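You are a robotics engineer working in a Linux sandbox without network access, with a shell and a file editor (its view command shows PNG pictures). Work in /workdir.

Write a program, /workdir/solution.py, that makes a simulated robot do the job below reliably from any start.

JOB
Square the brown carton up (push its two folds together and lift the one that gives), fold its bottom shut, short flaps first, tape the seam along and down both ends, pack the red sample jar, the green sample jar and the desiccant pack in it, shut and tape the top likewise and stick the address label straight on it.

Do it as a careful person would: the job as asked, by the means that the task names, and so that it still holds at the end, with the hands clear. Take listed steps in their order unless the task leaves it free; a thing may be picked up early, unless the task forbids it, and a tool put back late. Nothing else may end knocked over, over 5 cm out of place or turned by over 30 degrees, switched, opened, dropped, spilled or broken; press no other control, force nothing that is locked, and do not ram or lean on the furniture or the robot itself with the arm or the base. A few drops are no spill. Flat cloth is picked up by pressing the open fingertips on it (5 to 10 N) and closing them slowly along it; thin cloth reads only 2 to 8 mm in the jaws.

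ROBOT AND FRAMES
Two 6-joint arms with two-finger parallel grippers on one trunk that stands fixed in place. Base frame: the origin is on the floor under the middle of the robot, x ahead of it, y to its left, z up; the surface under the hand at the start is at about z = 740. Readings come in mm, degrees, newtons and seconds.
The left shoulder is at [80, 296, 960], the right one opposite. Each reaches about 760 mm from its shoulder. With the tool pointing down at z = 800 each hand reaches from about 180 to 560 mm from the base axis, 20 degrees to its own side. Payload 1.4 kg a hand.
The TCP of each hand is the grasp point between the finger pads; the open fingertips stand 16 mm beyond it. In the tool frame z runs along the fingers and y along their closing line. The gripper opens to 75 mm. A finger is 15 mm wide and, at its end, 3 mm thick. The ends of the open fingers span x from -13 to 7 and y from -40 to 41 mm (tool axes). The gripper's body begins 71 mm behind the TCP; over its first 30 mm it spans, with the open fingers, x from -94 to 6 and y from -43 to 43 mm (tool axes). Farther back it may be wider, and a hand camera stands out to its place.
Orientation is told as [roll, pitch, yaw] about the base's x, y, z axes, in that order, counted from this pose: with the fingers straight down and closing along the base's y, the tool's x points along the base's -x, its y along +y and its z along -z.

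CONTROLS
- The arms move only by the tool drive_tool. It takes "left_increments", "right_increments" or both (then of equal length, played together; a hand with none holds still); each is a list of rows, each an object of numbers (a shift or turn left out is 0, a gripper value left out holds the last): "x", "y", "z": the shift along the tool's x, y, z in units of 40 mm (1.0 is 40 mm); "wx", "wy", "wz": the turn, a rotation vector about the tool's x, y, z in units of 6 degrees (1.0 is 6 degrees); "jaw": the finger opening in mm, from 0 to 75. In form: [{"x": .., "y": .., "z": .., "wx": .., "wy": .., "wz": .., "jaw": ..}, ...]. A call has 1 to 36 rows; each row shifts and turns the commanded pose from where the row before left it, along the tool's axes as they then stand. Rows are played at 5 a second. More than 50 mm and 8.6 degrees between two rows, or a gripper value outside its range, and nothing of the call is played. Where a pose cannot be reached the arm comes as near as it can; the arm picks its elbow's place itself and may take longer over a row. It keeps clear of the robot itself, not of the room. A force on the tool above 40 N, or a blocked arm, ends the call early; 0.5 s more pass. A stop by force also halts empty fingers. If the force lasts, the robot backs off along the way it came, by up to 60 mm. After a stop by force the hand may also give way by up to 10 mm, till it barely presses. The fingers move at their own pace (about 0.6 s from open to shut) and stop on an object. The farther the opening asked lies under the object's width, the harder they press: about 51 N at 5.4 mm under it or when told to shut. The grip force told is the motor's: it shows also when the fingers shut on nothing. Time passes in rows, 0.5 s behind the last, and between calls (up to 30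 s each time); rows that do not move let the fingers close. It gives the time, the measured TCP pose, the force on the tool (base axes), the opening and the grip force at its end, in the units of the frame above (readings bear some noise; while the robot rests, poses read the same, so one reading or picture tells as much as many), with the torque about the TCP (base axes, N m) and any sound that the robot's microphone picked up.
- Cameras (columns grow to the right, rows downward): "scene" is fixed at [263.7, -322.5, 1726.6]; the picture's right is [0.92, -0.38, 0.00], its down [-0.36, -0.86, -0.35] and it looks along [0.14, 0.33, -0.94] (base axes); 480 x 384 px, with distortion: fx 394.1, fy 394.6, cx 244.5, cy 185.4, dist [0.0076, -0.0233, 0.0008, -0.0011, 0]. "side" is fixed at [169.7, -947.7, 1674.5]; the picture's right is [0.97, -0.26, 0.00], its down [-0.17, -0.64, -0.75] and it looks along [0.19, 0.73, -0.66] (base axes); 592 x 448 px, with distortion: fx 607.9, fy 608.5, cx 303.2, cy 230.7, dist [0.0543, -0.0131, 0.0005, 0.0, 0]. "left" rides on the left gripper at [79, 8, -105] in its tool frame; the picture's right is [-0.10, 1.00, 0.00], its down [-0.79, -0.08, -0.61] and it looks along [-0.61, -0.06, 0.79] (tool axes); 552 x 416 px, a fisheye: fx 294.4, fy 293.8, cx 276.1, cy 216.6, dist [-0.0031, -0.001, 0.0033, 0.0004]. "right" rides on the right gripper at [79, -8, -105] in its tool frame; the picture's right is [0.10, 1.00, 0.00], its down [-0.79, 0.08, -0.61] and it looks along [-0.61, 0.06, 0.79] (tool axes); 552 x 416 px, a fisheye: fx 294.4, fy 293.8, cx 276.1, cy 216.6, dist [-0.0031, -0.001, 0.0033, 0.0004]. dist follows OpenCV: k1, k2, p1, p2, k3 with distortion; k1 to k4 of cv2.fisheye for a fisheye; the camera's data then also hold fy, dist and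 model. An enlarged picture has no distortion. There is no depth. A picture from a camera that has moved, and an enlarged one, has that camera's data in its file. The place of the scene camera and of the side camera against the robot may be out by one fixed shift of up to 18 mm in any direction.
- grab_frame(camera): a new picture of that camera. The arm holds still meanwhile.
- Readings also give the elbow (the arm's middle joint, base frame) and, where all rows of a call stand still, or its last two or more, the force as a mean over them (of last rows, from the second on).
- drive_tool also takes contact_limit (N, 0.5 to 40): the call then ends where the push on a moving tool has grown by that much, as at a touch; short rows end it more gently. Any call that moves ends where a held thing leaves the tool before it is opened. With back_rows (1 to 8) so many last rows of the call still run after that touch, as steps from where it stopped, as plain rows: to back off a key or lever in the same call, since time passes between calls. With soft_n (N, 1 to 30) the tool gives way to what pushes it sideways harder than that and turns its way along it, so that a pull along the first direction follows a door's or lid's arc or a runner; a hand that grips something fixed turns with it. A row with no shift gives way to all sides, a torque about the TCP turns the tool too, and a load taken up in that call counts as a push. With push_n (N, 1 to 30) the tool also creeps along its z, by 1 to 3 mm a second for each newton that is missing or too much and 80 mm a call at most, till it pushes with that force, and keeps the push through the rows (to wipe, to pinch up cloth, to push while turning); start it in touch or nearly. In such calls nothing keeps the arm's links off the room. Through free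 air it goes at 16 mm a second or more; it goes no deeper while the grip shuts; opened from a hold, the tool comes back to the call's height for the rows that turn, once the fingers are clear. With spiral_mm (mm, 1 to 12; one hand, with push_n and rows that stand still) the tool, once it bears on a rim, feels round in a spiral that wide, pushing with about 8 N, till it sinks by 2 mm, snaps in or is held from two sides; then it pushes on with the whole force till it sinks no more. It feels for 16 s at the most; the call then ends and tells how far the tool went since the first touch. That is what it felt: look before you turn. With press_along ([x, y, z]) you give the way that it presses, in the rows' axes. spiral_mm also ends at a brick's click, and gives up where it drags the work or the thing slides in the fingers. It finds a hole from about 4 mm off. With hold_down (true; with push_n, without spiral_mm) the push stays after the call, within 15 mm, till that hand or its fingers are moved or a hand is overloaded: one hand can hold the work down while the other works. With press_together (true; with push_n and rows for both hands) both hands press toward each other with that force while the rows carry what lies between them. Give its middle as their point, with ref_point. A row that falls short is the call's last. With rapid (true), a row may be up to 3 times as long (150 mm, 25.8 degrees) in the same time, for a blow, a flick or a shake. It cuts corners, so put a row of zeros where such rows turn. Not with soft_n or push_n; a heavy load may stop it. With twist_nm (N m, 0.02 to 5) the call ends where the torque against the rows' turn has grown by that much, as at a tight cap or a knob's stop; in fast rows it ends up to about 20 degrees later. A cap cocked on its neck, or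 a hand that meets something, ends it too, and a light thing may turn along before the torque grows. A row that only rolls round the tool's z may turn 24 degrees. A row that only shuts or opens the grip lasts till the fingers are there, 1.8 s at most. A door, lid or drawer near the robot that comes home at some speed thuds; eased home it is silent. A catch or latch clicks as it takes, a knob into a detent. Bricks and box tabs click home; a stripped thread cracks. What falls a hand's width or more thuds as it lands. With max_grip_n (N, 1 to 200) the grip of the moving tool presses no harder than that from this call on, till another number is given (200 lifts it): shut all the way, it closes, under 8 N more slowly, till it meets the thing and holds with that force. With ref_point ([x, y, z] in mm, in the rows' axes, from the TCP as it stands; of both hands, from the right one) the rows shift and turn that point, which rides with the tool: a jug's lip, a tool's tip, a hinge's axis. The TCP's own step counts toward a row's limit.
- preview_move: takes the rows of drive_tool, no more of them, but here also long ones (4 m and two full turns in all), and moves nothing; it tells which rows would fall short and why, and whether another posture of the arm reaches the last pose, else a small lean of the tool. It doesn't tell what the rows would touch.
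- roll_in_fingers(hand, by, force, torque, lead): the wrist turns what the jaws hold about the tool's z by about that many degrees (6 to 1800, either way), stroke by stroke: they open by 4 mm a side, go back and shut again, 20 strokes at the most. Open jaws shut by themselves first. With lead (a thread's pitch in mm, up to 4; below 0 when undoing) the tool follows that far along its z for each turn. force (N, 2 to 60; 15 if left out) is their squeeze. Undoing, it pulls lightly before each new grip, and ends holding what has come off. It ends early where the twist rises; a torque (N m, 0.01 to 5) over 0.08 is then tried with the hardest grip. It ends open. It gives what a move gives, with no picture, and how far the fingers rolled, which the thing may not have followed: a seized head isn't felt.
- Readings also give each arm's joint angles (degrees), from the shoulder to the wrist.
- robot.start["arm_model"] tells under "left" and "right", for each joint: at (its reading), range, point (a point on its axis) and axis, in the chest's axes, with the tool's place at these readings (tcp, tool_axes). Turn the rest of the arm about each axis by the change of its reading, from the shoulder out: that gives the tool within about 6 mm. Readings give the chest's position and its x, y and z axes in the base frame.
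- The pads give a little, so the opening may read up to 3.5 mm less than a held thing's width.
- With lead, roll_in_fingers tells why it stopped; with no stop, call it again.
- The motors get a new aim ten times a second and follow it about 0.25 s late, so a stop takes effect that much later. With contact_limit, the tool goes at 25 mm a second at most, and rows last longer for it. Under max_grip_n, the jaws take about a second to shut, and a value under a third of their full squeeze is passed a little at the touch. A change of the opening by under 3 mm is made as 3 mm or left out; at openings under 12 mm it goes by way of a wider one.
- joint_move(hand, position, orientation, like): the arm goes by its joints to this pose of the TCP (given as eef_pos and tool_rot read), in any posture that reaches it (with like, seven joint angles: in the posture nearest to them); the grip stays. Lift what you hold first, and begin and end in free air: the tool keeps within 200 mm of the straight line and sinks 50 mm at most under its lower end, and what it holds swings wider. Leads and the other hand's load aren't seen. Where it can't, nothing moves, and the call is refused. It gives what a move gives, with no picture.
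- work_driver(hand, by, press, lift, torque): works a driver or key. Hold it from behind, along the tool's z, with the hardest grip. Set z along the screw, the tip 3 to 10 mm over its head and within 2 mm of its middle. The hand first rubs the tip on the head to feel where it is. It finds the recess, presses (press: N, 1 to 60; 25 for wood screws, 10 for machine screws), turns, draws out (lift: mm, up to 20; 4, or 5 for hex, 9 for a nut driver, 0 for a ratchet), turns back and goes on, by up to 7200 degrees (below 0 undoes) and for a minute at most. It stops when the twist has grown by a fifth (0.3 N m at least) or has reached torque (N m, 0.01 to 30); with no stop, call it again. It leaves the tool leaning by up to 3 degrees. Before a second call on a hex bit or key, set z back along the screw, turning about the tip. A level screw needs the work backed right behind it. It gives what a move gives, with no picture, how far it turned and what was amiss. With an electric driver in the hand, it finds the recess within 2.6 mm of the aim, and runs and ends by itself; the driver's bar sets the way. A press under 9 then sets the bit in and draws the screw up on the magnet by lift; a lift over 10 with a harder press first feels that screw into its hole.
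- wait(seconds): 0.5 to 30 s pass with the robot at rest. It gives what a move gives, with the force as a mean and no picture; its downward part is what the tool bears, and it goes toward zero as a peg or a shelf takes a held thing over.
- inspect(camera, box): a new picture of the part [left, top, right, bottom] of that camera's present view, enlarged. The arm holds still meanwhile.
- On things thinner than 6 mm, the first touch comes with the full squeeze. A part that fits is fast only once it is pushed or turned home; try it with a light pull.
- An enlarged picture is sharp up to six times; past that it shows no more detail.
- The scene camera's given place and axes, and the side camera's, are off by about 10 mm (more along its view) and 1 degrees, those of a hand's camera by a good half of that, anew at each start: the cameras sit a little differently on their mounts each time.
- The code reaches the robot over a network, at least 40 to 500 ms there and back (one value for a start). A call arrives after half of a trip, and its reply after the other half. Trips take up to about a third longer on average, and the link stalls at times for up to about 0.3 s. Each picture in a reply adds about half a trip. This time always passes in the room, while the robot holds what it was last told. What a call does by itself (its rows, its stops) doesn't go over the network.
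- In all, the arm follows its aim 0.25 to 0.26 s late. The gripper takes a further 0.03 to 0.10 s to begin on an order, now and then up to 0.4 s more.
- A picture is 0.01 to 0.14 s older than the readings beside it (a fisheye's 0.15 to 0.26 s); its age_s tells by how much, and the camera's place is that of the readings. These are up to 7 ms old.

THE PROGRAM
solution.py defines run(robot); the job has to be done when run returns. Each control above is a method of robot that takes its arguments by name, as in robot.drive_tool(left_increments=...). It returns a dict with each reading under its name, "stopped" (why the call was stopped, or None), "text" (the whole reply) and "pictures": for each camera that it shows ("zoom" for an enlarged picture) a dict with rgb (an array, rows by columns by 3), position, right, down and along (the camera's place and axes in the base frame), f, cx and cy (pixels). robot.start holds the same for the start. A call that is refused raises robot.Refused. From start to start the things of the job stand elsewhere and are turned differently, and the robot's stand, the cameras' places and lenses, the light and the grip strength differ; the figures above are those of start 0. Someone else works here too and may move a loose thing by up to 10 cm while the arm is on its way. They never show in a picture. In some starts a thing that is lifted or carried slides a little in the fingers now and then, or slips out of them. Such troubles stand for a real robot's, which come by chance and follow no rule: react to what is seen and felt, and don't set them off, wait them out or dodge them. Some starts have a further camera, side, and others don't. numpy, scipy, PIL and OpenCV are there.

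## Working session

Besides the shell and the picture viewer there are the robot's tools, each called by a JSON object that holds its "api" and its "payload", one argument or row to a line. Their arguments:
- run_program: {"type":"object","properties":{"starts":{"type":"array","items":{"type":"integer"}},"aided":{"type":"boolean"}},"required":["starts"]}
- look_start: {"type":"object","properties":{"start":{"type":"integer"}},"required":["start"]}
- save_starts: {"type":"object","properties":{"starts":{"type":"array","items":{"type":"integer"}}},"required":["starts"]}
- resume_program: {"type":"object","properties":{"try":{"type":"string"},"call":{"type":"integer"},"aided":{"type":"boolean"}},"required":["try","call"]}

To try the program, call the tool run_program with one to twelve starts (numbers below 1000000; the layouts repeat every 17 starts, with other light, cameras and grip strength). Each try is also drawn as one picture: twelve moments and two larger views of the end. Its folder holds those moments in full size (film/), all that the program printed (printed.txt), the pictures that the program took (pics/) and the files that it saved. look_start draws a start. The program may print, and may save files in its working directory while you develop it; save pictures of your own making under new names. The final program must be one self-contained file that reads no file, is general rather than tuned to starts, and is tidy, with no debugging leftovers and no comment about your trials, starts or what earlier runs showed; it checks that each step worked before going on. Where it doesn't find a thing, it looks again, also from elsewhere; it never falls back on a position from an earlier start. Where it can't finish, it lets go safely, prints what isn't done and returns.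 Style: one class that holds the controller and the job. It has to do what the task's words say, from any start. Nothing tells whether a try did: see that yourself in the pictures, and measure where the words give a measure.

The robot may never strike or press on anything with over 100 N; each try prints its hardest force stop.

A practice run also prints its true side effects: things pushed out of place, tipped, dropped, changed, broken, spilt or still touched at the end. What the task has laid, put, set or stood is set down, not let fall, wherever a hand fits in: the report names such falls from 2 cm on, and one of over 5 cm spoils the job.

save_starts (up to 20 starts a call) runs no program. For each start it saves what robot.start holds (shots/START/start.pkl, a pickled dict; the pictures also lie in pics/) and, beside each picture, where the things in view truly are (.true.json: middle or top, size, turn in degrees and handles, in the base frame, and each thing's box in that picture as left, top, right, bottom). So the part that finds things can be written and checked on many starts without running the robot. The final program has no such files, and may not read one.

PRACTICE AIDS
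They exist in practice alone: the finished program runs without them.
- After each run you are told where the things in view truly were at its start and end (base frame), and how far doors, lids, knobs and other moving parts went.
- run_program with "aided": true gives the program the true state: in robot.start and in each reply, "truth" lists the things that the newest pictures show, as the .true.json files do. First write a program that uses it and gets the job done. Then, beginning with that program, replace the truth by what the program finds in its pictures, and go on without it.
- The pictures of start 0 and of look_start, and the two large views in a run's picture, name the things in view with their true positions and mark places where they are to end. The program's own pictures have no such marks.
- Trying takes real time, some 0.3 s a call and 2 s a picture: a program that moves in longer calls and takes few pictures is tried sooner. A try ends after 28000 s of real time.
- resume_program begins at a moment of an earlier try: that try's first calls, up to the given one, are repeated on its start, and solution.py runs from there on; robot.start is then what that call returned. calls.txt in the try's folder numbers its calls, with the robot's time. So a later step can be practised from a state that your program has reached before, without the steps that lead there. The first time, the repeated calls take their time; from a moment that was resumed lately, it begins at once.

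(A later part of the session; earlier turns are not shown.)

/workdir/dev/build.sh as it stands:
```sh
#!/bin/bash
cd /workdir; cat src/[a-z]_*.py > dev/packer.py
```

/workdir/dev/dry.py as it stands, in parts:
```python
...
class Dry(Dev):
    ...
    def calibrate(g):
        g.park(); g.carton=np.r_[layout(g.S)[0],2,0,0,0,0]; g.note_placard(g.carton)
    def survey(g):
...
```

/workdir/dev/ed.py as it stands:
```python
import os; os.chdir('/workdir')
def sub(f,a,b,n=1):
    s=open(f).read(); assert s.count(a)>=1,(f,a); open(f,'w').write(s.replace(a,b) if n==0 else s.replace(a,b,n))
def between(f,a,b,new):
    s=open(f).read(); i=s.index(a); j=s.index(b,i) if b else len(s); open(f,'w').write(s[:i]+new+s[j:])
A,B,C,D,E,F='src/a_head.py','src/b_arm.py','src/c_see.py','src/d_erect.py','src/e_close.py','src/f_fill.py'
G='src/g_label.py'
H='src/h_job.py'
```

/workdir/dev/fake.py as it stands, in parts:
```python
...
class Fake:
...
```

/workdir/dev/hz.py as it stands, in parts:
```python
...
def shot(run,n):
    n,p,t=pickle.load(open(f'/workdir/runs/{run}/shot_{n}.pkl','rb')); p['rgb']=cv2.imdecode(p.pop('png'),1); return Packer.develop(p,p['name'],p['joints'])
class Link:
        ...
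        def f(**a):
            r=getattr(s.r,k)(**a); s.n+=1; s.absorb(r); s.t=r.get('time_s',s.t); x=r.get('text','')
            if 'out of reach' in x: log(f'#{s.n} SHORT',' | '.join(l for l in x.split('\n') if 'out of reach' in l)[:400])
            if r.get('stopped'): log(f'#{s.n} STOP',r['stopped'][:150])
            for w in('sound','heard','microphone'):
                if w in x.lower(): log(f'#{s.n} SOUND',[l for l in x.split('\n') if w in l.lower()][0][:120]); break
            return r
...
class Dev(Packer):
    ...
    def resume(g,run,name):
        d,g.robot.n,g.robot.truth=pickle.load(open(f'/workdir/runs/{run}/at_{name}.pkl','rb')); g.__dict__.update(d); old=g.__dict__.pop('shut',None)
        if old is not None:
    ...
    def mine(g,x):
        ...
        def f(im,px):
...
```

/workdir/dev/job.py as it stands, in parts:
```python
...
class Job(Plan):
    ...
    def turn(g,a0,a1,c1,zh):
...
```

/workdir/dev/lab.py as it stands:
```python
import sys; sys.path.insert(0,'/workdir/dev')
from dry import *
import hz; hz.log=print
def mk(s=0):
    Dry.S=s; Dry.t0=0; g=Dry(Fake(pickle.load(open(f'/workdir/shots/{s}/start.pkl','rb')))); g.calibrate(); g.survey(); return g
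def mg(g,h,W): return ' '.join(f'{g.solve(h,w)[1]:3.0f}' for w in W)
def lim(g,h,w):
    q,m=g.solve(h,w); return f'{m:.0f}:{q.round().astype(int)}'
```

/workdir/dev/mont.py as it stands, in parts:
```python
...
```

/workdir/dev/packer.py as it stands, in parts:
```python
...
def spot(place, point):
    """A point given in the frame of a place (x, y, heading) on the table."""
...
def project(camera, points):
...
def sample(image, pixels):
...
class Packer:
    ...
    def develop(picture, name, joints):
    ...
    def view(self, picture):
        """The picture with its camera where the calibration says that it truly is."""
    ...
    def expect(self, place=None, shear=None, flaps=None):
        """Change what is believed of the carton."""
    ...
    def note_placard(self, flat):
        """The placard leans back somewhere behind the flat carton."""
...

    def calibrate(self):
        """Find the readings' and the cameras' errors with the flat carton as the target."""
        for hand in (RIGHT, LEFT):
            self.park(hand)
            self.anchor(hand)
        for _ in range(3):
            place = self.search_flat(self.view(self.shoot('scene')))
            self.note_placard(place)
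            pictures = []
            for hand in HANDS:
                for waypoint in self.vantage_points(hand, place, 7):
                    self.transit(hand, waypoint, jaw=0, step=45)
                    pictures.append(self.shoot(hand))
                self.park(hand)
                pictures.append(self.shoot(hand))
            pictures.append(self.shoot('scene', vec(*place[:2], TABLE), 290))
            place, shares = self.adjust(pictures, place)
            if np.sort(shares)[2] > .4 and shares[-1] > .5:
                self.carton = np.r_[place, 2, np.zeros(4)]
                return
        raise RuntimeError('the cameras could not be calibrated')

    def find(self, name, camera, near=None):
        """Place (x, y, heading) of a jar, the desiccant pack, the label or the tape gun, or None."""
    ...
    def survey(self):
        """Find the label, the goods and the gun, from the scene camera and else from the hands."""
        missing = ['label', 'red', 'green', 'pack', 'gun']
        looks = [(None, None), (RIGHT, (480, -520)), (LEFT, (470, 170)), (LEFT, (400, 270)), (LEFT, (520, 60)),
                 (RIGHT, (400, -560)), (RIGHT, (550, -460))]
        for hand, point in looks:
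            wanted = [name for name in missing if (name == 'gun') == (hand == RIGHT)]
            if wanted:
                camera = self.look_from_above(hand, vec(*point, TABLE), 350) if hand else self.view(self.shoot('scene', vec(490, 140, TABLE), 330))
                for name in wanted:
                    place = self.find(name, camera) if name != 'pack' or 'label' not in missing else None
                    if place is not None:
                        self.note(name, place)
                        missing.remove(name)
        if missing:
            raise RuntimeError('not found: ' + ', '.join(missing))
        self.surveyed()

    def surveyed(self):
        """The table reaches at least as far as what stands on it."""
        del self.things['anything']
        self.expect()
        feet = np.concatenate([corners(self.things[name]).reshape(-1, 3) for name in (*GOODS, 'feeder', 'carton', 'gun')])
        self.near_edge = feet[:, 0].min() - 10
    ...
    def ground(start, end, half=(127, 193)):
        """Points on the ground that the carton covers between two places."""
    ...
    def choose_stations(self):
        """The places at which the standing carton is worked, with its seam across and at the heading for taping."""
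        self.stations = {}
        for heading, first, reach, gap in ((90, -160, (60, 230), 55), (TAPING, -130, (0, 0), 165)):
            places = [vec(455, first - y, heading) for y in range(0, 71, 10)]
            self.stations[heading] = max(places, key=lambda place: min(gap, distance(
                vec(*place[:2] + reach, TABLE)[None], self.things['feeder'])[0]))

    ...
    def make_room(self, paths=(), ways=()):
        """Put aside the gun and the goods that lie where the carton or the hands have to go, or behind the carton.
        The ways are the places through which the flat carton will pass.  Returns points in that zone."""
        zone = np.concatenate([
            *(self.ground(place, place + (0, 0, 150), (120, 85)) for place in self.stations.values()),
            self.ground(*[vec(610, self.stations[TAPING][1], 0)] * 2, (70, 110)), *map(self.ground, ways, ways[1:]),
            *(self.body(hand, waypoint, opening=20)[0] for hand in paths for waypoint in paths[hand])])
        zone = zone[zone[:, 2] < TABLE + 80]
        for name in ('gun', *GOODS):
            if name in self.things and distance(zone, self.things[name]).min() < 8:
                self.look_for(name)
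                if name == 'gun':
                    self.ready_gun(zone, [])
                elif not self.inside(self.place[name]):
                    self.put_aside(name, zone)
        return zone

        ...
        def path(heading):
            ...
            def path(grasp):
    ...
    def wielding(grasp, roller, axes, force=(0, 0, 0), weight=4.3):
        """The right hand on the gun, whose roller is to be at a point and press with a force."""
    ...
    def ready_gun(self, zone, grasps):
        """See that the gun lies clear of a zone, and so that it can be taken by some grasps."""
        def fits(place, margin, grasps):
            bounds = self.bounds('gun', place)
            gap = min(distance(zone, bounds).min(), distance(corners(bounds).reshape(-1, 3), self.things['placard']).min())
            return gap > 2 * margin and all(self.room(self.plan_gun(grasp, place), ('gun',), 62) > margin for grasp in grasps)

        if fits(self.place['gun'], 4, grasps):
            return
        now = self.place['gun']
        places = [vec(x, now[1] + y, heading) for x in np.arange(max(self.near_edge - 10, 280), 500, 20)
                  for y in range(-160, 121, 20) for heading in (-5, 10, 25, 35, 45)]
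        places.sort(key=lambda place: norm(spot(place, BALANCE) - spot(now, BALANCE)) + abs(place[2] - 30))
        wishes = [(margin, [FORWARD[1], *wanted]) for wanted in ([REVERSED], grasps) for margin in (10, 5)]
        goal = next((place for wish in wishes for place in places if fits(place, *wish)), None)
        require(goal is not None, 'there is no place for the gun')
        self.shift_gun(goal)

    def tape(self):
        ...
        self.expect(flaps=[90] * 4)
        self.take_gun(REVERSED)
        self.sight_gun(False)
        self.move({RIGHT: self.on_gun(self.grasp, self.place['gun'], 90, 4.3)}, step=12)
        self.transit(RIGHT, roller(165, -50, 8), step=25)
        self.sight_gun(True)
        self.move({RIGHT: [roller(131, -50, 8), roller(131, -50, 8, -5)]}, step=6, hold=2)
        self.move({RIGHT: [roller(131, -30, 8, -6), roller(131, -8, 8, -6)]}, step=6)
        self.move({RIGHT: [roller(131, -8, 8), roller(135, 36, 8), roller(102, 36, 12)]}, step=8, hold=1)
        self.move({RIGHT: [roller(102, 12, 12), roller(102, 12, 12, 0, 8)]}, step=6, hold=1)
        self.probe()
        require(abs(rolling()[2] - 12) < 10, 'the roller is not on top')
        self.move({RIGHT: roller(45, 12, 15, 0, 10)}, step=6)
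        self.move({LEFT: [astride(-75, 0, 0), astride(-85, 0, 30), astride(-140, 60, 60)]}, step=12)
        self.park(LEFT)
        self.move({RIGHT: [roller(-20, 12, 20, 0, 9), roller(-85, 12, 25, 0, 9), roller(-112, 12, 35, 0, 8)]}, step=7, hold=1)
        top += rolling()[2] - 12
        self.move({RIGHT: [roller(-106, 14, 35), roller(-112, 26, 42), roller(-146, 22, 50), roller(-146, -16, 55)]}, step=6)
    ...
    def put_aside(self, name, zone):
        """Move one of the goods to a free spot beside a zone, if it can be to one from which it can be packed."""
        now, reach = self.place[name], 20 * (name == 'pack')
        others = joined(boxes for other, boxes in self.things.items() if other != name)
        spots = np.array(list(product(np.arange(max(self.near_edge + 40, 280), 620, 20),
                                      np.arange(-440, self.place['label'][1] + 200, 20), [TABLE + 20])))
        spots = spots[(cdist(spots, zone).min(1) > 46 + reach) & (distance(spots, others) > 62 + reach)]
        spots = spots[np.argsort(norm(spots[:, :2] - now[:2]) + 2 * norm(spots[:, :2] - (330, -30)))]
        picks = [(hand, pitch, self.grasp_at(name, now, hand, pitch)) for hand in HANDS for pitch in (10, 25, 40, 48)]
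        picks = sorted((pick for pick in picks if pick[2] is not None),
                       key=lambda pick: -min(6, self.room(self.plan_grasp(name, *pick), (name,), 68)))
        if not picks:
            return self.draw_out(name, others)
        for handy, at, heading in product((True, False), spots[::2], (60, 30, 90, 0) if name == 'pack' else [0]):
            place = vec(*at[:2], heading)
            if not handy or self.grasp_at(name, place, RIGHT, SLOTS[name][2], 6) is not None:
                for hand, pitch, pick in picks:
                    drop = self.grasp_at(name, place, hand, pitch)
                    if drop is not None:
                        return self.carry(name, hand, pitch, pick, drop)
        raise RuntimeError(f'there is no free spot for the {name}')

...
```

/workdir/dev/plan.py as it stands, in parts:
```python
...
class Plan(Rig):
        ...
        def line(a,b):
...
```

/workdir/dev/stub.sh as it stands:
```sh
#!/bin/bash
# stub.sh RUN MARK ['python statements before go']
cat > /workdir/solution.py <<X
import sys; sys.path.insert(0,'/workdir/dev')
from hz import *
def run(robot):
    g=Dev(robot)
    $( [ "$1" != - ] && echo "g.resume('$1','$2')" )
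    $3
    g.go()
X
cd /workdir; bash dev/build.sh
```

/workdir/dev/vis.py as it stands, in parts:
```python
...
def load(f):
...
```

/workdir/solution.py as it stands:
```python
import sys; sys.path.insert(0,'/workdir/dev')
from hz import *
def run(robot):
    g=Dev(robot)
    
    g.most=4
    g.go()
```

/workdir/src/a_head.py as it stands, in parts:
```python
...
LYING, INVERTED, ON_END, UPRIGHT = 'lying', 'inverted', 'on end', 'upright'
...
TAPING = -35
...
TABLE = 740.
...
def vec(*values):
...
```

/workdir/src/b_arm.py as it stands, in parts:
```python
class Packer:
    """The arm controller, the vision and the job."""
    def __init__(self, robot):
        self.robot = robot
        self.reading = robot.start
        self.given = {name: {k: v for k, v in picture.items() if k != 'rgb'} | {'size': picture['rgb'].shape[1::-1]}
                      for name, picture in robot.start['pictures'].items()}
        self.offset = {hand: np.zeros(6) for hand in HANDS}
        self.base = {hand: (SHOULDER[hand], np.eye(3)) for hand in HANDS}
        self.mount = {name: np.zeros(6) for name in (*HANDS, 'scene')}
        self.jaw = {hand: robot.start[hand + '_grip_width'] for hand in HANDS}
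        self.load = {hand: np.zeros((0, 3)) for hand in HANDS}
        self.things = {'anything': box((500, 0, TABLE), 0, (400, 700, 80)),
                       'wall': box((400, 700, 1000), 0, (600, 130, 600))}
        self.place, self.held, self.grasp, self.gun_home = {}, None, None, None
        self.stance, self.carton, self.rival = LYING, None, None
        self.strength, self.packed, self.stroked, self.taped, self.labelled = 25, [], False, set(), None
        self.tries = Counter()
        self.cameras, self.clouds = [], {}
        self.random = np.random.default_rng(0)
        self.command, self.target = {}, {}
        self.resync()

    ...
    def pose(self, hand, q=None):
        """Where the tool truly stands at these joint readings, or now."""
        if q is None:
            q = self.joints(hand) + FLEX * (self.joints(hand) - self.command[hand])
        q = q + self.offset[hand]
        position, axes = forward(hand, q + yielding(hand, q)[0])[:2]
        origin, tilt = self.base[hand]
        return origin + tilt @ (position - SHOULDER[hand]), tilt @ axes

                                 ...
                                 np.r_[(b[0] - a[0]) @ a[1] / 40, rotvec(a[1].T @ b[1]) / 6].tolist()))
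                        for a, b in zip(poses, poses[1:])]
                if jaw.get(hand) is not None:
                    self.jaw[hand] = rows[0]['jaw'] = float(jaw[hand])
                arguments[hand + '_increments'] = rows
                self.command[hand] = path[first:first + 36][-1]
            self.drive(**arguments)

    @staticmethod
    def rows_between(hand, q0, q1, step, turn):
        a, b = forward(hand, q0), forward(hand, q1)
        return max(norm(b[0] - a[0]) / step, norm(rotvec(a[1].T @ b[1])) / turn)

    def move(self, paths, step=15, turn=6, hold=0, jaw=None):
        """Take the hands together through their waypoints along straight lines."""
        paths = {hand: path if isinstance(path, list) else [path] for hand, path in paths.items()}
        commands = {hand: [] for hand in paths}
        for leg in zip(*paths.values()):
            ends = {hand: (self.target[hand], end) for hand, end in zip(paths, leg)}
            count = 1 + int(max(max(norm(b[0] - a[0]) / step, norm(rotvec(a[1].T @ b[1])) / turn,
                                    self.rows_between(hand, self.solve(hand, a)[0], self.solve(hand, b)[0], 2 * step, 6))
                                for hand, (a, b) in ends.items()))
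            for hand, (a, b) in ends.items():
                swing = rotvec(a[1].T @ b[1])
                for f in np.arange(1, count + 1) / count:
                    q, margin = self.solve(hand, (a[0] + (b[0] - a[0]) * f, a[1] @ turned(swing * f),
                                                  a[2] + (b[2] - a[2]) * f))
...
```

```bash
cd /workdir && cat > dev/lg.sh <<'E'
#!/bin/bash
# lg.sh RUN STARTS [regex to keep]: compact log
for s in ${2//,/ }; do echo "=== $s"
sed 's/array//g; s/  */ /g; s/\[ /[/g; s/\] z=/]z/; s/tilt=/t/; s/ require:[0-9]*//; s/\. / /g' /workdir/runs/$1_start$s/log.txt | grep -v "${X:-^#[0-9]* [lr] tip\| roller,\|TRUE\|SOUND\|probe\|815.0 0 }" | grep "${3:-.}" | cut -c1-${W:-170} | awk '/ -> /{printf " >%s", $NF; next}{printf "\n%s", $0}END{print ""}'
done
E
bash dev/lg.sh 089 3,4,5 'TROUBLE\|STOP\|SHORT\|tape\|sight\|label\|CRASH\|gauge\| -> '
```

```text
=== 3
 >calibrate
gauge [1.2 -4.1 0.1] >survey >open_flat >open_flat >lock_tube >lock_tube >lock_tube >stand_up >fold_short >fold_far >fold_near >press_long >tape
 sight False [37.2 0.6 4.1] [0 -0.2 0 ] was [35 0 0.] [0 -0.2 0 ]
 sight True [32 -0.8 4.1] [0 -0.5 0 ] was [37.2 0.6 4.1] [0 -0.2 0 ] >inspect_tape
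 tape [42 40 40 39]
 tape [96 93 95 98]
 tape [58 55 55 54 54 54 54 52 53 52 53 52 53 54 54 54 55 56 59] >roll_quarter >roll_quarter >pack >pack >pack >pack
#373 TROUBLE the pack has been moved pack:1653 carry:1585 confirm:1562 >pack >fold_short >fold_far >fold_near >press_long >tape
 sight False [39.5 -0.4 2.8] [0 -0.3 -0 ] was [35 0 0.] [0 -0.3 -0 ]
 sight True [39.5 -1.9 2.8] [0 0.3 -0 ] was [39.5 -0.4 2.8] [0 -0.3 -0 ] >inspect_tape
 tape [45 42 39 39]
 tape [66 66 65 62]
 tape [59 58 57 55 56 55 56 56 55 54 56 54 54 53 53 53 56 55 58] >stick_label
 label seen [15 -1 0.]
 label [437.1 -170 -123.9] 863.0 20 [76.0, 114.0, 0.0] >smooth_label
 label seen [-6 4 0.]
 label [369 -118.2 -127.9] 845.0 0 [76.0, 114.0, 0.0]
 label [304.9 -70.4 -127.9] 845.0 0 [76.0, 114.0, 0.0]
 label [276.8 -46.5 -129.9] 845.0 0 [76.0, 114.0, 0.0] >return_gun >done
The carton is packed, taped and labelled.
=== 4
 >calibrate
gauge [-5.6 -0.4 -0.2] >survey >open_flat >open_flat >lock_tube >stand_up >fold_short >fold_far >fold_near >press_long >tape
 sight False [36.1 1.5 8.1] [-0 0.2 0 ] was [35 0 0.] [-0 0.2 0 ]
 sight True [35.4 -0.8 8.1] [-0 0.2 0 ] was [36.1 1.5 8.1] [-0 0.2 0 ] >inspect_tape
 tape [38 37 38 35]
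 tape [88 87 87 89]
 tape [71 68 67 66 67 69 68 68 68 67 67 65 66 66 66 65 66 66 67] >roll_quarter >roll_quarter >pack
#275 TROUBLE the red has been moved pack:1653 carry:1585 confirm:1562 >pack
#290 TROUBLE the red has been moved pack:1653 carry:1585 confirm:1562 >pack
#305 TROUBLE the red has been moved pack:1653 carry:1585 confirm:1562 >pack
#320 TROUBLE the red has been moved pack:1653 carry:1585 confirm:1562 >pack >pack >pack >pack >fold_short >fold_far >fold_near >press_long
#450 TROUBLE the carton has been moved press_long:1347 fold_pair:1287 approach:556 glance:842
=== 5
 >calibrate
gauge [-3.3 2.4 0.3] >survey >open_flat
#49 TROUBLE the green has been moved open_flat:1190 make_room:1085 put_aside:1641 carry:1585 confirm:1562 >open_flat >open_flat >lock_tube >stand_up >fold_short >fold_far >fold_near >press_long >tape
 sight False [36.9 0.9 4.4] [-0 0.3 -0 ] was [35 0 0.] [-0 0.3 -0 ]
 sight True [37.6 0 4.4] [0 -4 -0.] was [36.9 0.9 4.4] [-0 0.3 -0 ] >inspect_tape
 tape [36 39 40 39]
 tape [90 91 92 92]
 tape [67 65 63 65 64 65 65 68 67 68 66 70 66 65 67 67 67 66 66] >roll_quarter >roll_quarter >pack >pack >pack >pack >pack >fold_short >fold_far >fold_near >press_long >tape
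 sight False [37.2 0.6 5.6] [0 0 -0.] was [35 0 0.] [0 0 -0.]
 sight True [38.4 -0.4 5.6] [0 -0.3 0 ] was [37.2 0.6 5.6] [0 0 -0.] >inspect_tape
 tape [40 37 37 36]
 tape [67 63 65 64]
 tape [65 64 67 68 68 66 68 69 66 66 66 68 67 64 65 66 68 70 69] >stick_label
 label seen [8 9 0.]
 label [440.6 -174.7 -123.7] 862.0 19 [76.0, 114.0, 0.0] >smooth_label
 label seen [1 1 0.]
 label [374.3 -121 -126.7] 845.0 0 [76.0, 114.0, 0.0]
 label [307.1 -68.4 -127.7] 845.0 0 [76.0, 114.0, 0.0]
 label [291 -54.5 -128.7] 845.0 0 [76.0, 114.0, 0.0] >return_gun >done
The carton is packed, taped and labelled.
```

```bash
cd /workdir && X='zzz' bash dev/lg.sh 089 2 | sed -n '/^#181/,/^#226/p' | cut -c1-200; ls runs/089_start2/pics | sed -n '/2[01][0-9]_/p' | tr '\n' ' '; ls runs/089_start2 | grep -v shot_ | grep -v prior_ | tr '\n' ' '
```

```text
#181 seen [451 -134 -30 93 52 93 52 95] | bbf=50 fbf=49 lbf=89 rbf=89 [449.4 -132.6 -29.7]z871 t90? >tape
 sight False [38.4 0.4 6.2] [0 -0 -0.] was [35 0 0.] [0 -0 -0.]
 sight True [39.5 -0.9 6.2] [0 -0.3 -0 ] was [38.4 0.4 6.2] [0 -0 -0.]
#208 SOUND heard: rip
#211 probe tape:1465 bbf=90 fbf=90 lbf=90 rbf=90 [437.4 -131.2 -30.7]z876 t88?
#211 l tip=[370 -83.1 922.7] e=[-15.3 12.7 -1.4] er=[3.9 2.8 -1.6] F=[-4 1 16.9] w=45.2
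#211 r tip=[543.3 -185.5 1090.8] e=[6.2 -13.5 -39.5] er=[-4.6 3.4 -3.3] F=[-3.7 -0.6 -7.3] w=21.8
 roller,centre,handle [111.4 -28.9 -27.2] [133.7 -15.3 121.3] [97.8 -4.4 208.8] z axis [-0.1 -1 0.1]
 TRUE centre,handle [148.5 -9.3 122.1] [113.5 2.3 210.1] tilt 84 yaw -64.0 -31.0
#211 TROUBLE the roller is not on top tape:1466
#212 snap bbf=90 fbf=90 lbf=90 rbf=90 [437.4 -131.2 -30.7]z876 t88?
#212 l tip=[370 -83.1 922.7] e=[-15.3 12.7 -1.4] er=[3.9 2.8 -1.6] F=[-4 1 16.9] w=45.2
#212 r tip=[543.3 -185.5 1090.8] e=[6.2 -13.5 -39.5] er=[-4.6 3.4 -3.3] F=[-3.7 -0.6 -7.3] w=21.8
#214 SOUND heard: snap
#226 seen [286 -214 4 93 90 90 90 90] | bbf=53 fbf=56 lbf=88 rbf=88 rw=89 [255.8 -204.7 -89.7]z788 t36?
205_zoom.json 205_zoom.png 206_left.json 206_left.png 207_right.json 207_right.png 210_left.json 210_left.png 211_right.json 211_right.png 217_zoom.json 217_zoom.png 218_left.json 218_left.png 219_right.json 219_right.png at_115.pkl at_127.pkl at_138.pkl at_156.pkl at_170.pkl at_181.pkl at_226.pkl at_234.pkl at_242.pkl at_249.pkl at_45.pkl at_78.pkl at_94.pkl at_end.pkl at_trouble211.pkl at_trouble226.pkl at_trouble234.pkl at_trouble242.pkl at_trouble249.pkl calls.txt film film.png log.txt pics printed.txt solution.py 
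```

```bash
cd /workdir && d=runs/089_start2/pics; ls $d | grep png | tr '\n' ' ' | cut -c1-50; grep -n "inspect\|grab" runs/089_start2/calls.txt | sed -n '/^2[0-2][0-9]/p' | cut -c1-70 | head; ls $d/*.png | tail -32 | tr '\n' ' ' | sed "s#$d/##g"; for s in 0 1 3 4 5; do grep -h -A0 "roller,\|TRUE" runs/089_start$s/log.txt | head -2 | sed 's/  */ /g'; done
```

```text
000_left.png 000_right.png 000_scene.png 000_side.
200:200 463.0 s grab_frame
203:203 469.1 s grab_frame
206:206 479.6 s grab_frame
211:211 493.9 s inspect
212:212 494.5 s inspect
224:224 531.2 s inspect
225:225 531.8 s grab_frame
226:226 532.3 s grab_frame
227:227 533.5 s inspect
206_left.png 207_right.png 210_left.png 211_right.png 217_zoom.png 218_left.png 219_right.png 221_right.png 223_right.png 233_right.png 235_left.png 240_right.png 243_right.png 246_right.png 252_zoom.png 253_zoom.png 266_zoom.png 267_left.png 268_right.png 269_zoom.png 274_zoom.png 275_left.png 276_right.png 277_zoom.png 283_zoom.png 284_left.png 285_right.png 286_zoom.png 290_zoom.png 291_left.png 292_right.png 293_zoom.png  roller,centre,handle [99.3 -1. 3.5] [122.9 0.4 152.4] [ 87.8 1.2 241. ] z axis [ 0. -1. 0.]
 TRUE centre,handle [120. -1.8 159.1] [ 84.5 -0.3 247.1] tilt 89 yaw -33.0 -30.0
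 roller,centre,handle [101.4 0.7 8.5] [122.3 1. 157.8] [ 85.5 1.1 245.7] z axis [ 0. -1. 0.]
 TRUE centre,handle [122.2 0.4 159.1] [ 85.8 2.4 247.1] tilt 89 yaw -40.0 -34.0
 roller,centre,handle [103.2 -0.3 10.3] [124.2 -0.5 159.6] [ 87.5 -0.6 247.5] z axis [ 0. -1. -0.]
 TRUE centre,handle [124.1 -0.7 159.1] [ 88.2 -1.2 247.1] tilt 90 yaw -30.0 -31.0
 roller,centre,handle [99.7 -0.8 8.7] [121.6 0.3 157.9] [ 85.5 1. 246. ] z axis [-0. -1. 0.]
 TRUE centre,handle [122.7 -2.2 159.1] [ 87.8 -0.5 247.1] tilt 90 yaw -37.0 -34.0
 roller,centre,handle [100.3 -1.5 6.5] [122.6 -0.9 155.6] [ 86.6 -0.7 243.9] z axis [ 0. -1. 0.]
 TRUE centre,handle [123.8 0.1 159.1] [ 88. 2.5 247.1] tilt 89 yaw -37.0 -32.0
```

```bash
cd /workdir && d=runs/089_start2/pics; python3 dev/mont.py /tmp/m.png 3 1.0 $d/235_left.png $d/243_right.png $d/246_right.png $d/252_zoom.png $d/253_zoom.png $d/266_zoom.png
```

```text
(no output)
```

View /tmp/m.png

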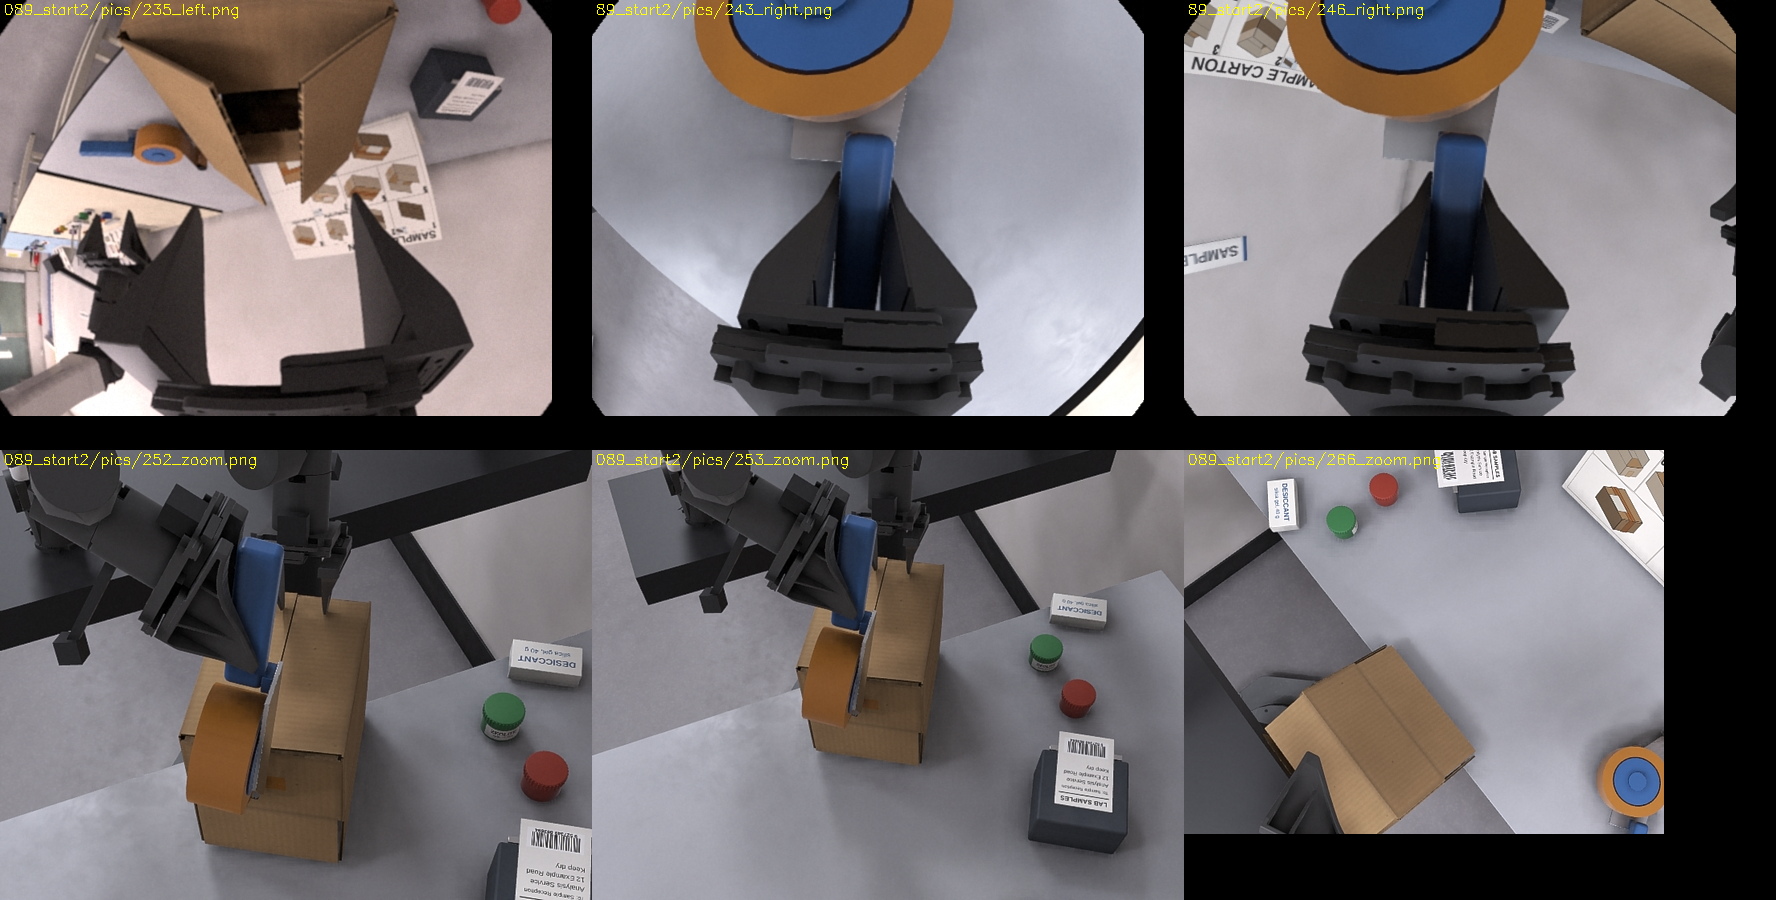

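```bash
cd /workdir && cat > /tmp/t.py <<'E'
import sys; sys.path.insert(0,'/workdir/dev')
from lab import *
ims=[]
for s in range(17):
    st=pickle.load(open(f'/workdir/shots/{s}/start.pkl','rb')); g=mk(s); p=Packer.view(g,Packer.develop(st['pictures']['scene'],'scene',None))
    x,y=np.arange(900,100,-4.),np.arange(600,-800,-4.); P=np.stack(np.broadcast_arrays(x[:,None],y[None],740.),-1); px=project(p,P).astype(np.float32)
    im=cv2.remap(p['rgb'],px[...,0],px[...,1],cv2.INTER_LINEAR)[...,::-1].copy()
    for v in range(200,900,100): cv2.line(im,(0,(900-v)//4),(12,(900-v)//4),(0,255,255)); cv2.line(im,(338,(900-v)//4),(350,(900-v)//4),(0,255,255))
    cv2.line(im,(0,(900-int(g.near_edge))//4),(350,(900-int(g.near_edge))//4),(0,0,255))
    cv2.putText(im,str(s),(14,16),0,.6,(0,255,255),2); ims.append(im)
ims+=[ims[0]*0]*3
cv2.imwrite('/tmp/m.png',np.vstack([np.hstack(ims[i:i+5]) for i in range(0,20,5)]))
E
python3 /tmp/t.py
```

```text
(no output)
```

View /tmp/m.png

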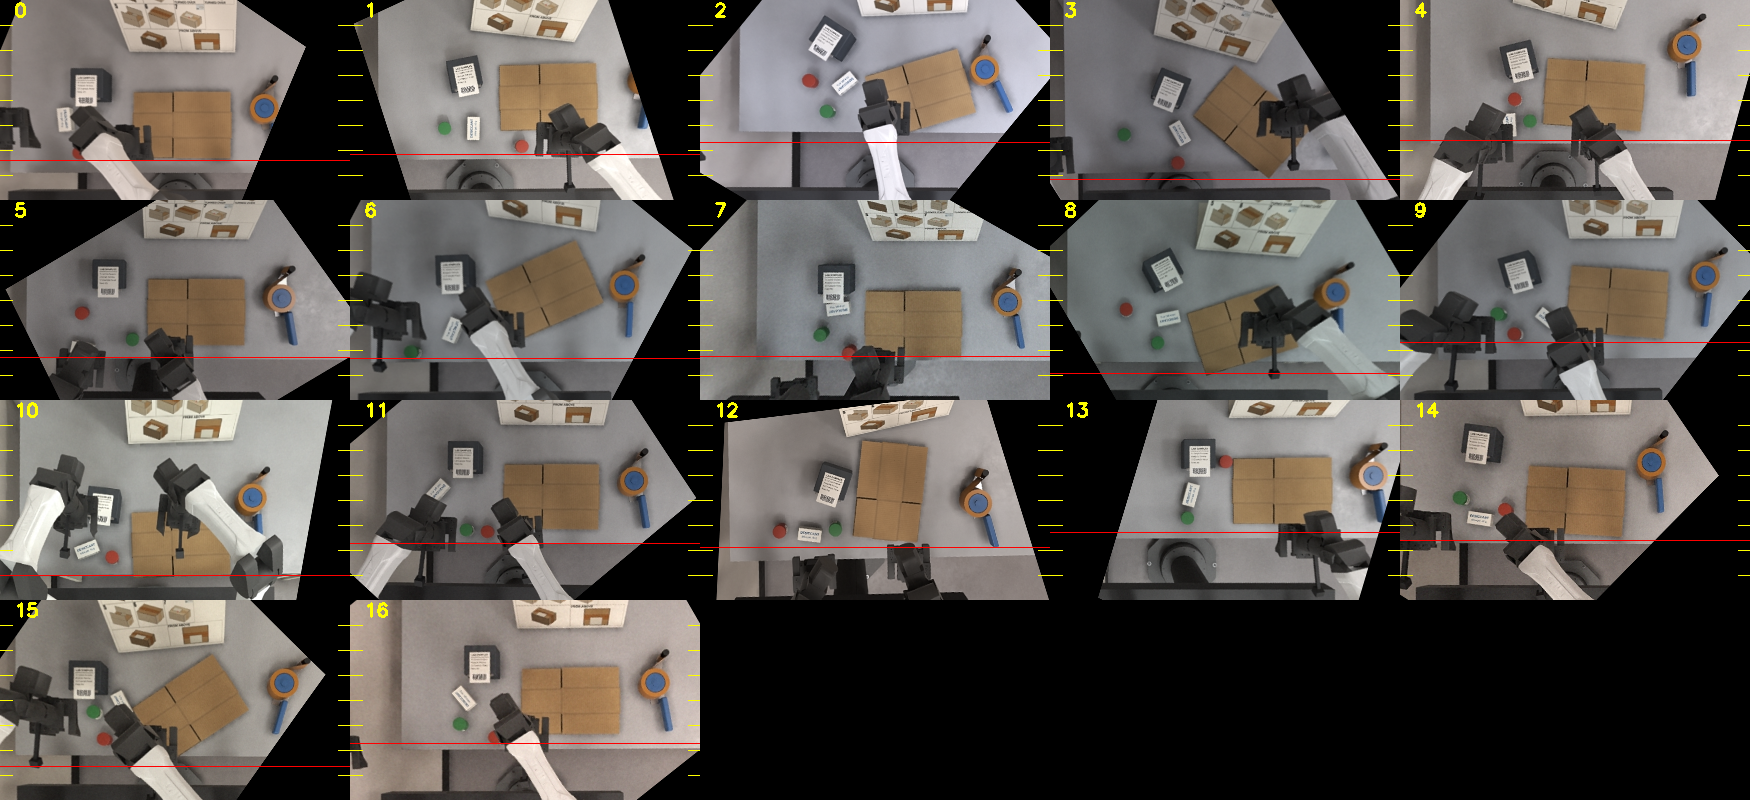

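```bash
cd /workdir && cat >> dev/lab.py <<'E'
def real(run,mark):
    s=int(run.split('start')[1]); g=Dev(Fake(pickle.load(open(f'/workdir/shots/{s}/start.pkl','rb')))); g.resume(run,str(mark)); return g
def shots(run): return sorted(int(f.split('_')[-1][:-4]) for f in glob.glob(f'/workdir/runs/{run}/shot_*.pkl'))
def marks(run): return sorted(int(f.split('_')[-1][:-4]) for f in glob.glob(f'/workdir/runs/{run}/at_[0-9]*.pkl'))
E
cat > /tmp/t.py <<'E'
import sys; sys.path.insert(0,'/workdir/dev')
from lab import *
for s in range(6):
    run=f'089_start{s}'; g=real(run,marks(run)[0]); cams=[g.view(hz.shot(run,n)) for n in shots(run) if n<=38][1:]
    x=np.arange(150,460,4.); P=np.stack(np.broadcast_arrays(x[:,None],np.arange(-500,300,10.),TABLE),-1)
    st=[]
    for c in cams:
        L=sample(c['light'],project(c,P)); st.append(np.minimum(abs(L[2:]-L[:-2]),.15))
    st=np.array(st); a=np.nanmean(st,(0,2)); b=np.nanmedian(st,(0,2))
    for v in(a,b):
        k=v.argmax(); print(s,len(cams),x[1+k],round(v[k],3),'second',round(v[abs(np.arange(len(v))-k)>4].max(),3),x[1:-1][abs(np.arange(len(v))-k)>4][v[abs(np.arange(len(v))-k)>4].argmax()],'median',np.median(v).round(3),'est',round(g.near_edge))
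E
python3 /tmp/t.py
```

```text
0 17 214.0 0.105 second 0.083 270.0 median 0.036 est 260
0 17 214.0 0.15 second 0.08 266.0 median 0.018 est 260
1 16 282.0 0.105 second 0.086 390.0 median 0.04 est 296
1 16 282.0 0.15 second 0.101 390.0 median 0.017 est 296
2 17 378.0 0.117 second 0.054 358.0 median 0.041 est 338
2 17 374.0 0.15 second 0.03 346.0 median 0.018 est 338
3 17 222.0 0.084 second 0.049 262.0 median 0.04 est 182
3 17 222.0 0.086 second 0.038 262.0 median 0.018 est 182
4 16 318.0 0.127 second 0.069 386.0 median 0.043 est 334
4 16 314.0 0.15 second 0.052 378.0 median 0.02 est 334
5 17 270.0 0.121 second 0.098 322.0 median 0.037 est 267
5 17 266.0 0.15 second 0.144 326.0 median 0.017 est 267
```

```bash
cd /workdir && python3 - <<'E'
import sys; sys.path.insert(0,'/workdir/dev')
from ed import *
sub(C,'''    def calibrate(self):
''','''    @staticmethod
    def find_edge(cameras):
        """How far ahead of the robot the table begins."""
        points = np.stack(np.broadcast_arrays(np.arange(150, 460, 4)[:, None], np.arange(-500, 300, 10), TABLE), -1)
        light, bare = np.array([[sample(image, project(camera, points)) for image in (camera['light'], camera['hues']['bare'])]
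                                for camera in cameras]).swapaxes(0, 1)
        steps = np.minimum(abs(light[:, 2:-1] - light[:, :-3]), .15) * bare[:, 3:]
        return points[1 + np.nanmean(steps, (0, 2)).argmax(), 0, 0]

    def calibrate(self):
''')
sub(C,"""                self.carton = np.r_[place, 2, np.zeros(4)]
                return
""","""                self.carton = np.r_[place, 2, np.zeros(4)]
                self.near_edge = self.find_edge(map(self.view, pictures))
                return
""")
between(C,"""        self.surveyed()
""",None,"""        self.surveyed()

    def surveyed(self):
        del self.things['anything']
        self.expect()
        self.choose_stations()
""")
sub(D,"""        for heading, first, reach, gap in ((90, -160, (60, 230), 55), (TAPING, -130, (0, 0), 165)):
            places = [vec(455, first - y, heading) for y in range(0, 71, 10)]
""","""        for heading, depth, first, reach, gap in ((90, 105, -160, (60, 230), 55), (TAPING, 135, -130, (0, 0), 165)):
            places = [vec(max(455, self.near_edge + depth), first - y, heading) for y in range(0, 71, 10)]
""")
sub(D,"self.ground(*[vec(610, self.stations[TAPING][1], 0)] * 2, (70, 110))","self.ground(*[self.stations[TAPING] + (155, 0, -TAPING)] * 2, (70, 110))")
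sub(B,"""        self.stance, self.carton, self.rival = LYING, None, None
""","""        self.stance, self.carton, self.rival = LYING, None, None
        self.near_edge, self.stations = None, {}
""")
sub(D,"""        self.stations = {}
""","")
sub('/workdir/dev/dry.py',"g.note_placard(g.carton)","g.note_placard(g.carton); g.near_edge=float(os.environ.get('EDGE',[214,280,376,222,316,268,265,265,255,315,205,315,265,365,315,285,315][g.S]))")
sub(E,"np.arange(max(self.near_edge - 10, 280), 500, 20)","np.arange(max(self.near_edge + 10, 280), 540, 20)")
sub(F,"np.arange(max(self.near_edge + 40, 280), 620, 20)","np.arange(max(self.near_edge + 40 + reach, 280), 620, 20)")
E
cat > /tmp/t.py <<'E'
import sys; sys.path.insert(0,'/workdir/dev')
from lab import *
for s in range(6):
    run=f'089_start{s}'; g=real(run,marks(run)[0]); print(g.find_edge([g.view(hz.shot(run,n)) for n in shots(run) if n<=38][1:]),end=' ')
E
bash dev/stub.sh - - "g.most=0"; python3 /tmp/t.py; export OMP_NUM_THREADS=1 OPENBLAS_NUM_THREADS=1; (python3 dev/dry.py 2 | grep -v OFFSET | cut -c1-200 > /tmp/d7.txt &  python3 dev/dry.py 13 | grep -v OFFSET | cut -c1-200 > /tmp/d10.txt; wait); cat /tmp/d7.txt /tmp/d10.txt | tr '\n' ' ' | sed 's/  */ /g'
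```

```text
214.0 282.0 378.0 222.0 318.0 270.0 -- start 2 carry green l10 [476. 140.] carry pack l25 [436. 260.] drag [ 523.4 -287.5 17. ] [ 445. -200. 0.] tight roll_flap 1306 {'hh': 0} tight roll_flap 1308 {'hh': -7} tight fold_far 1327 {'hh': -7} gun [ 508. -616. 25.] [ 486. -616. 35.] tight tape 1469 {'r:reach': -8} #116 TROUBLE the right hand cannot reach [ 625. -210. 1164.] tape:1469 move:53 move:387 halted == end call 116 t=326 cpu=9 -- start 13 carry red r48 [485. 160.] carry green l10 [405. 220.] carry pack l25 [605. 200.] drag [ 512. -300. 0.] [ 445. -215. 0.] tight roll_flap 1306 {'hh': 0} tight roll_flap 1308 {'hh': -7} tight fold_far 1327 {'hh': -7} gun [ 447. -669. 10.] [ 455. -669. 25.] tight tape 1469 {'r:reach': -7} #126 TROUBLE the right hand cannot reach [ 614. -240. 1164.] tape:1469 move:53 move:387 halted == end call 126 t=358 cpu=10 
```

```bash
cd /workdir && cat > /tmp/t.py <<'E'
import sys; sys.path.insert(0,'/workdir/dev')
from lab import *
g=mk(2); g.grasp=REVERSED
W=[(165,-50,8),(131,-50,8,-5),(131,-8,8,-6),(135,36,8),(135,30,14),(135,26,20),(102,36,12),(102,30,20),(102,12,12,0,8),(102,12,20,0,8),(45,12,15,0,10),(-112,12,35,0,8),(-146,22,50),(-146,-16,55),(-131,-55,58,5.5),(-170,-55,45),(-170,100,25)]
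for st in (INVERTED,UPRIGHT):
  top=HINGE[st]+CARD
  for x,y,hd in ((455,-130,-35),(455,-160,-35),(480,-130,-35),(480,-160,-35),(500,-130,-35),(500,-160,-35),(500,-190,-35),(500,-160,-45),(500,-130,-45),(511,-160,-45)):
    place=vec(x,y,hd); turn=rz(hd)
    def roller(x,z,lean,push=0,weight=0): return g.wielding(g.grasp, spot(place,(x,0,top+z)), turn@rx(90)@rz(lean-90), turn@(push,0,-weight))
    print(st[:3],x,y,hd,mg(g,RIGHT,[roller(*w) for w in W]),lim(g,RIGHT,roller(135,36,8)))
E
python3 /tmp/t.py
```

```text
inv 455 -130 -35  36  32  31  32  42  47  43  50  45  51  53  51  41  36  30  38  51 32:[ -2  22  53  40  40 -36]
inv 455 -160 -35  33  28  27  27  38  43  39  45  41  46  48  48  41  34  25  33  50 27:[ -6  23  50  45  36 -40]
inv 480 -130 -35  36  32  31  14  40  47  43  50  44  50  52  53  46  39  31  38  53 14:[ -2  30  40  45  40 -36]
inv 480 -160 -35  33  29  28  10  38  43  39  45  41  46  47  50  45  34  25  33  51 10:[ -6  33  35  51  37 -40]
inv 500 -130 -35  31  32  31  -7  29  47  36  49  44  50  51  54  50  40  31  39  53 -7:[ -2  45  13  57  40 -36]
inv 500 -160 -35  25  29  27  -7  26  43  34  45  41  46  47  51  45  34  25  34  52 -7:[ -5  45  13  60  37 -39]
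inv 500 -190 -35  17  26  20 -11  20  39  30  41  37  42  43  48  41  30  20  29  51 -11:[ -9  45  13  63  34 -43]
inv 500 -160 -45  41  37  36  26  45  53  48  56  50  57  59  58  43  38  32  43  53 26:[ -6  25  49  38  45 -32]
inv 500 -130 -45  45  40  39  29  46  57  49  61  54  61  62  63  41  37  31  42  53 29:[ -2  23  52  34  49 -29]
inv 511 -160 -45  41  37  36  18  41  53  44  56  50  57  58  59  45  40  34  45  54 18:[ -6  29  43  40  45 -31]
upr 455 -130 -35  36  32  31  38  42  47  43  50  45  51  53  34  35  28  23  27  62 38:[ -2  16  79  20  40 -36]
upr 455 -160 -35  33  28  27  34  38  43  39  45  41  46  48  31  29  22  16  21  58 34:[ -6  17  77  24  36 -40]
upr 480 -130 -35  36  32  31  38  42  47  43  50  44  50  52  36  35  28  23  27  63 38:[ -2  22  71  22  40 -36]
upr 480 -160 -35  33  29  28  35  39  43  39  45  41  46  47  32  29  22  16  21  60 35:[ -6  23  68  26  37 -40]
upr 500 -130 -35  36  32  31  38  42  47  43  49  44  50  51  38  35  29  24  28  64 38:[ -2  27  63  25  40 -36]
upr 500 -160 -35  33  29  28  35  39  43  40  45  41  46  47  34  30  22  17  22  61 35:[ -5  29  60  29  37 -39]
upr 500 -190 -35  31  26  25  32  35  39  36  41  37  42  43  31  25  17  11  16  58 32:[ -9  31  56  34  34 -43]
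upr 500 -160 -45  41  37  36  43  48  53  49  56  50  57  59  42  43  38  32  37  67 43:[ -6  19  76  17  45 -32]
upr 500 -130 -45  45  40  39  47  52  57  53  61  54  61  63  47  41  37  31  42  64 47:[ -2  18  77  14  49 -29]
upr 511 -160 -45  41  37  36  43  48  53  49  56  50  57  58  43  44  39  34  37  69 43:[ -6  22  72  18  45 -31]
```

```bash
cd /workdir && python3 - <<'E'
import sys; sys.path.insert(0,'/workdir/dev')
from ed import *
sub(E,"roller(135, 36, 8), roller(102, 36, 12)]","roller(135, 34, 14), roller(102, 34, 14)]")
sub(E,"[roller(102, 12, 12), roller(102, 12, 12, 0, 8)]","[roller(102, 12, 14), roller(102, 12, 14, 0, 8)]")
E
cat >> dev/lab.py <<'E'
NAMES=dict(red='red sample jar',green='green sample jar',pack='desiccant pack',gun='blue tape gun',label='address label')
def truth(run,n): return pickle.load(open(f'/workdir/runs/{run}/shot_{n}.pkl','rb'))[2]
def tplace(g,run,n,name):
    t=truth(run,n).get(NAMES[name]); return (g.mine((*t['centre'][:2],t['yaw'])).round(),t['n']) if t else None
E
cat > /tmp/t.py <<'E'
import sys; sys.path.insert(0,'/workdir/dev')
from lab import *
ims=[]
for s,n,name in((0,337,'pack'),(3,373,'pack'),(4,275,'red'),(4,320,'red'),(5,49,'green')):
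    run=f'089_start{s}'; g=real(run,f'trouble{n}'); S=[k for k in shots(run) if k<=n][-2:]; print(run,name)
    for k in S:
        c=g.view(hz.shot(run,k)); last=real(run,max(m for m in marks(run) if m<n)).place[name]; f=g.find(name,c,last); print('  ',k,c['name'],c['position'].round(),f,tplace(g,run,k,name))
        im=c['rgb'][...,::-1].copy(); cv2.circle(im,project(c,spot(f,(0,0,30))).astype(int),6,(0,255,255),2); ims.append(im)
cv2.imwrite('/tmp/m.png',cv2.resize(np.hstack([np.vstack(ims[i:i+2]) for i in range(0,10,2)]),None,fx=.65,fy=.65,interpolation=cv2.INTER_AREA))
E
bash dev/build.sh; python3 /tmp/t.py
```

```text
089_start0 pack
   334 left [ 248.  121. 1036.] [321.9  35.5  60. ] (array([ 321.,   35., -121.]), 334)
   337 right [261. -92. 888.] [315.9  25.   60. ] (array([ 321.,   35., -121.]), 337)
089_start3 pack
   370 left [ 292.  215. 1033.] [357.  175.5  58.8] (array([355., 175.,  60.]), 370)
   373 right [295.  41. 891.] [352.5 163.5  60. ] (array([355., 175.,  60.]), 373)
089_start4 red
   272 left [ 339.  199. 1036.] [491.5 134.5   0. ] (array([489., 137., -35.]), 272)
   275 right [366.  55. 865.] [507.5 147.5   0. ] (array([489., 137., -35.]), 275)
089_start4 red
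   317 left [ 353.  206. 1037.] [492. 133.   0.] (array([489., 137., -35.]), 317)
   320 right [370.  53. 865.] [498.  143.5   0. ] (array([489., 137., -35.]), 320)
089_start5 green
   47 left [ 274.  137. 1044.] [352.   52.5   0. ] (array([350.,  53., -69.]), 47)
   49 left [246.  65. 948.] [414.5  66.    0. ] (array([408.,  66., -71.]), 49)
```

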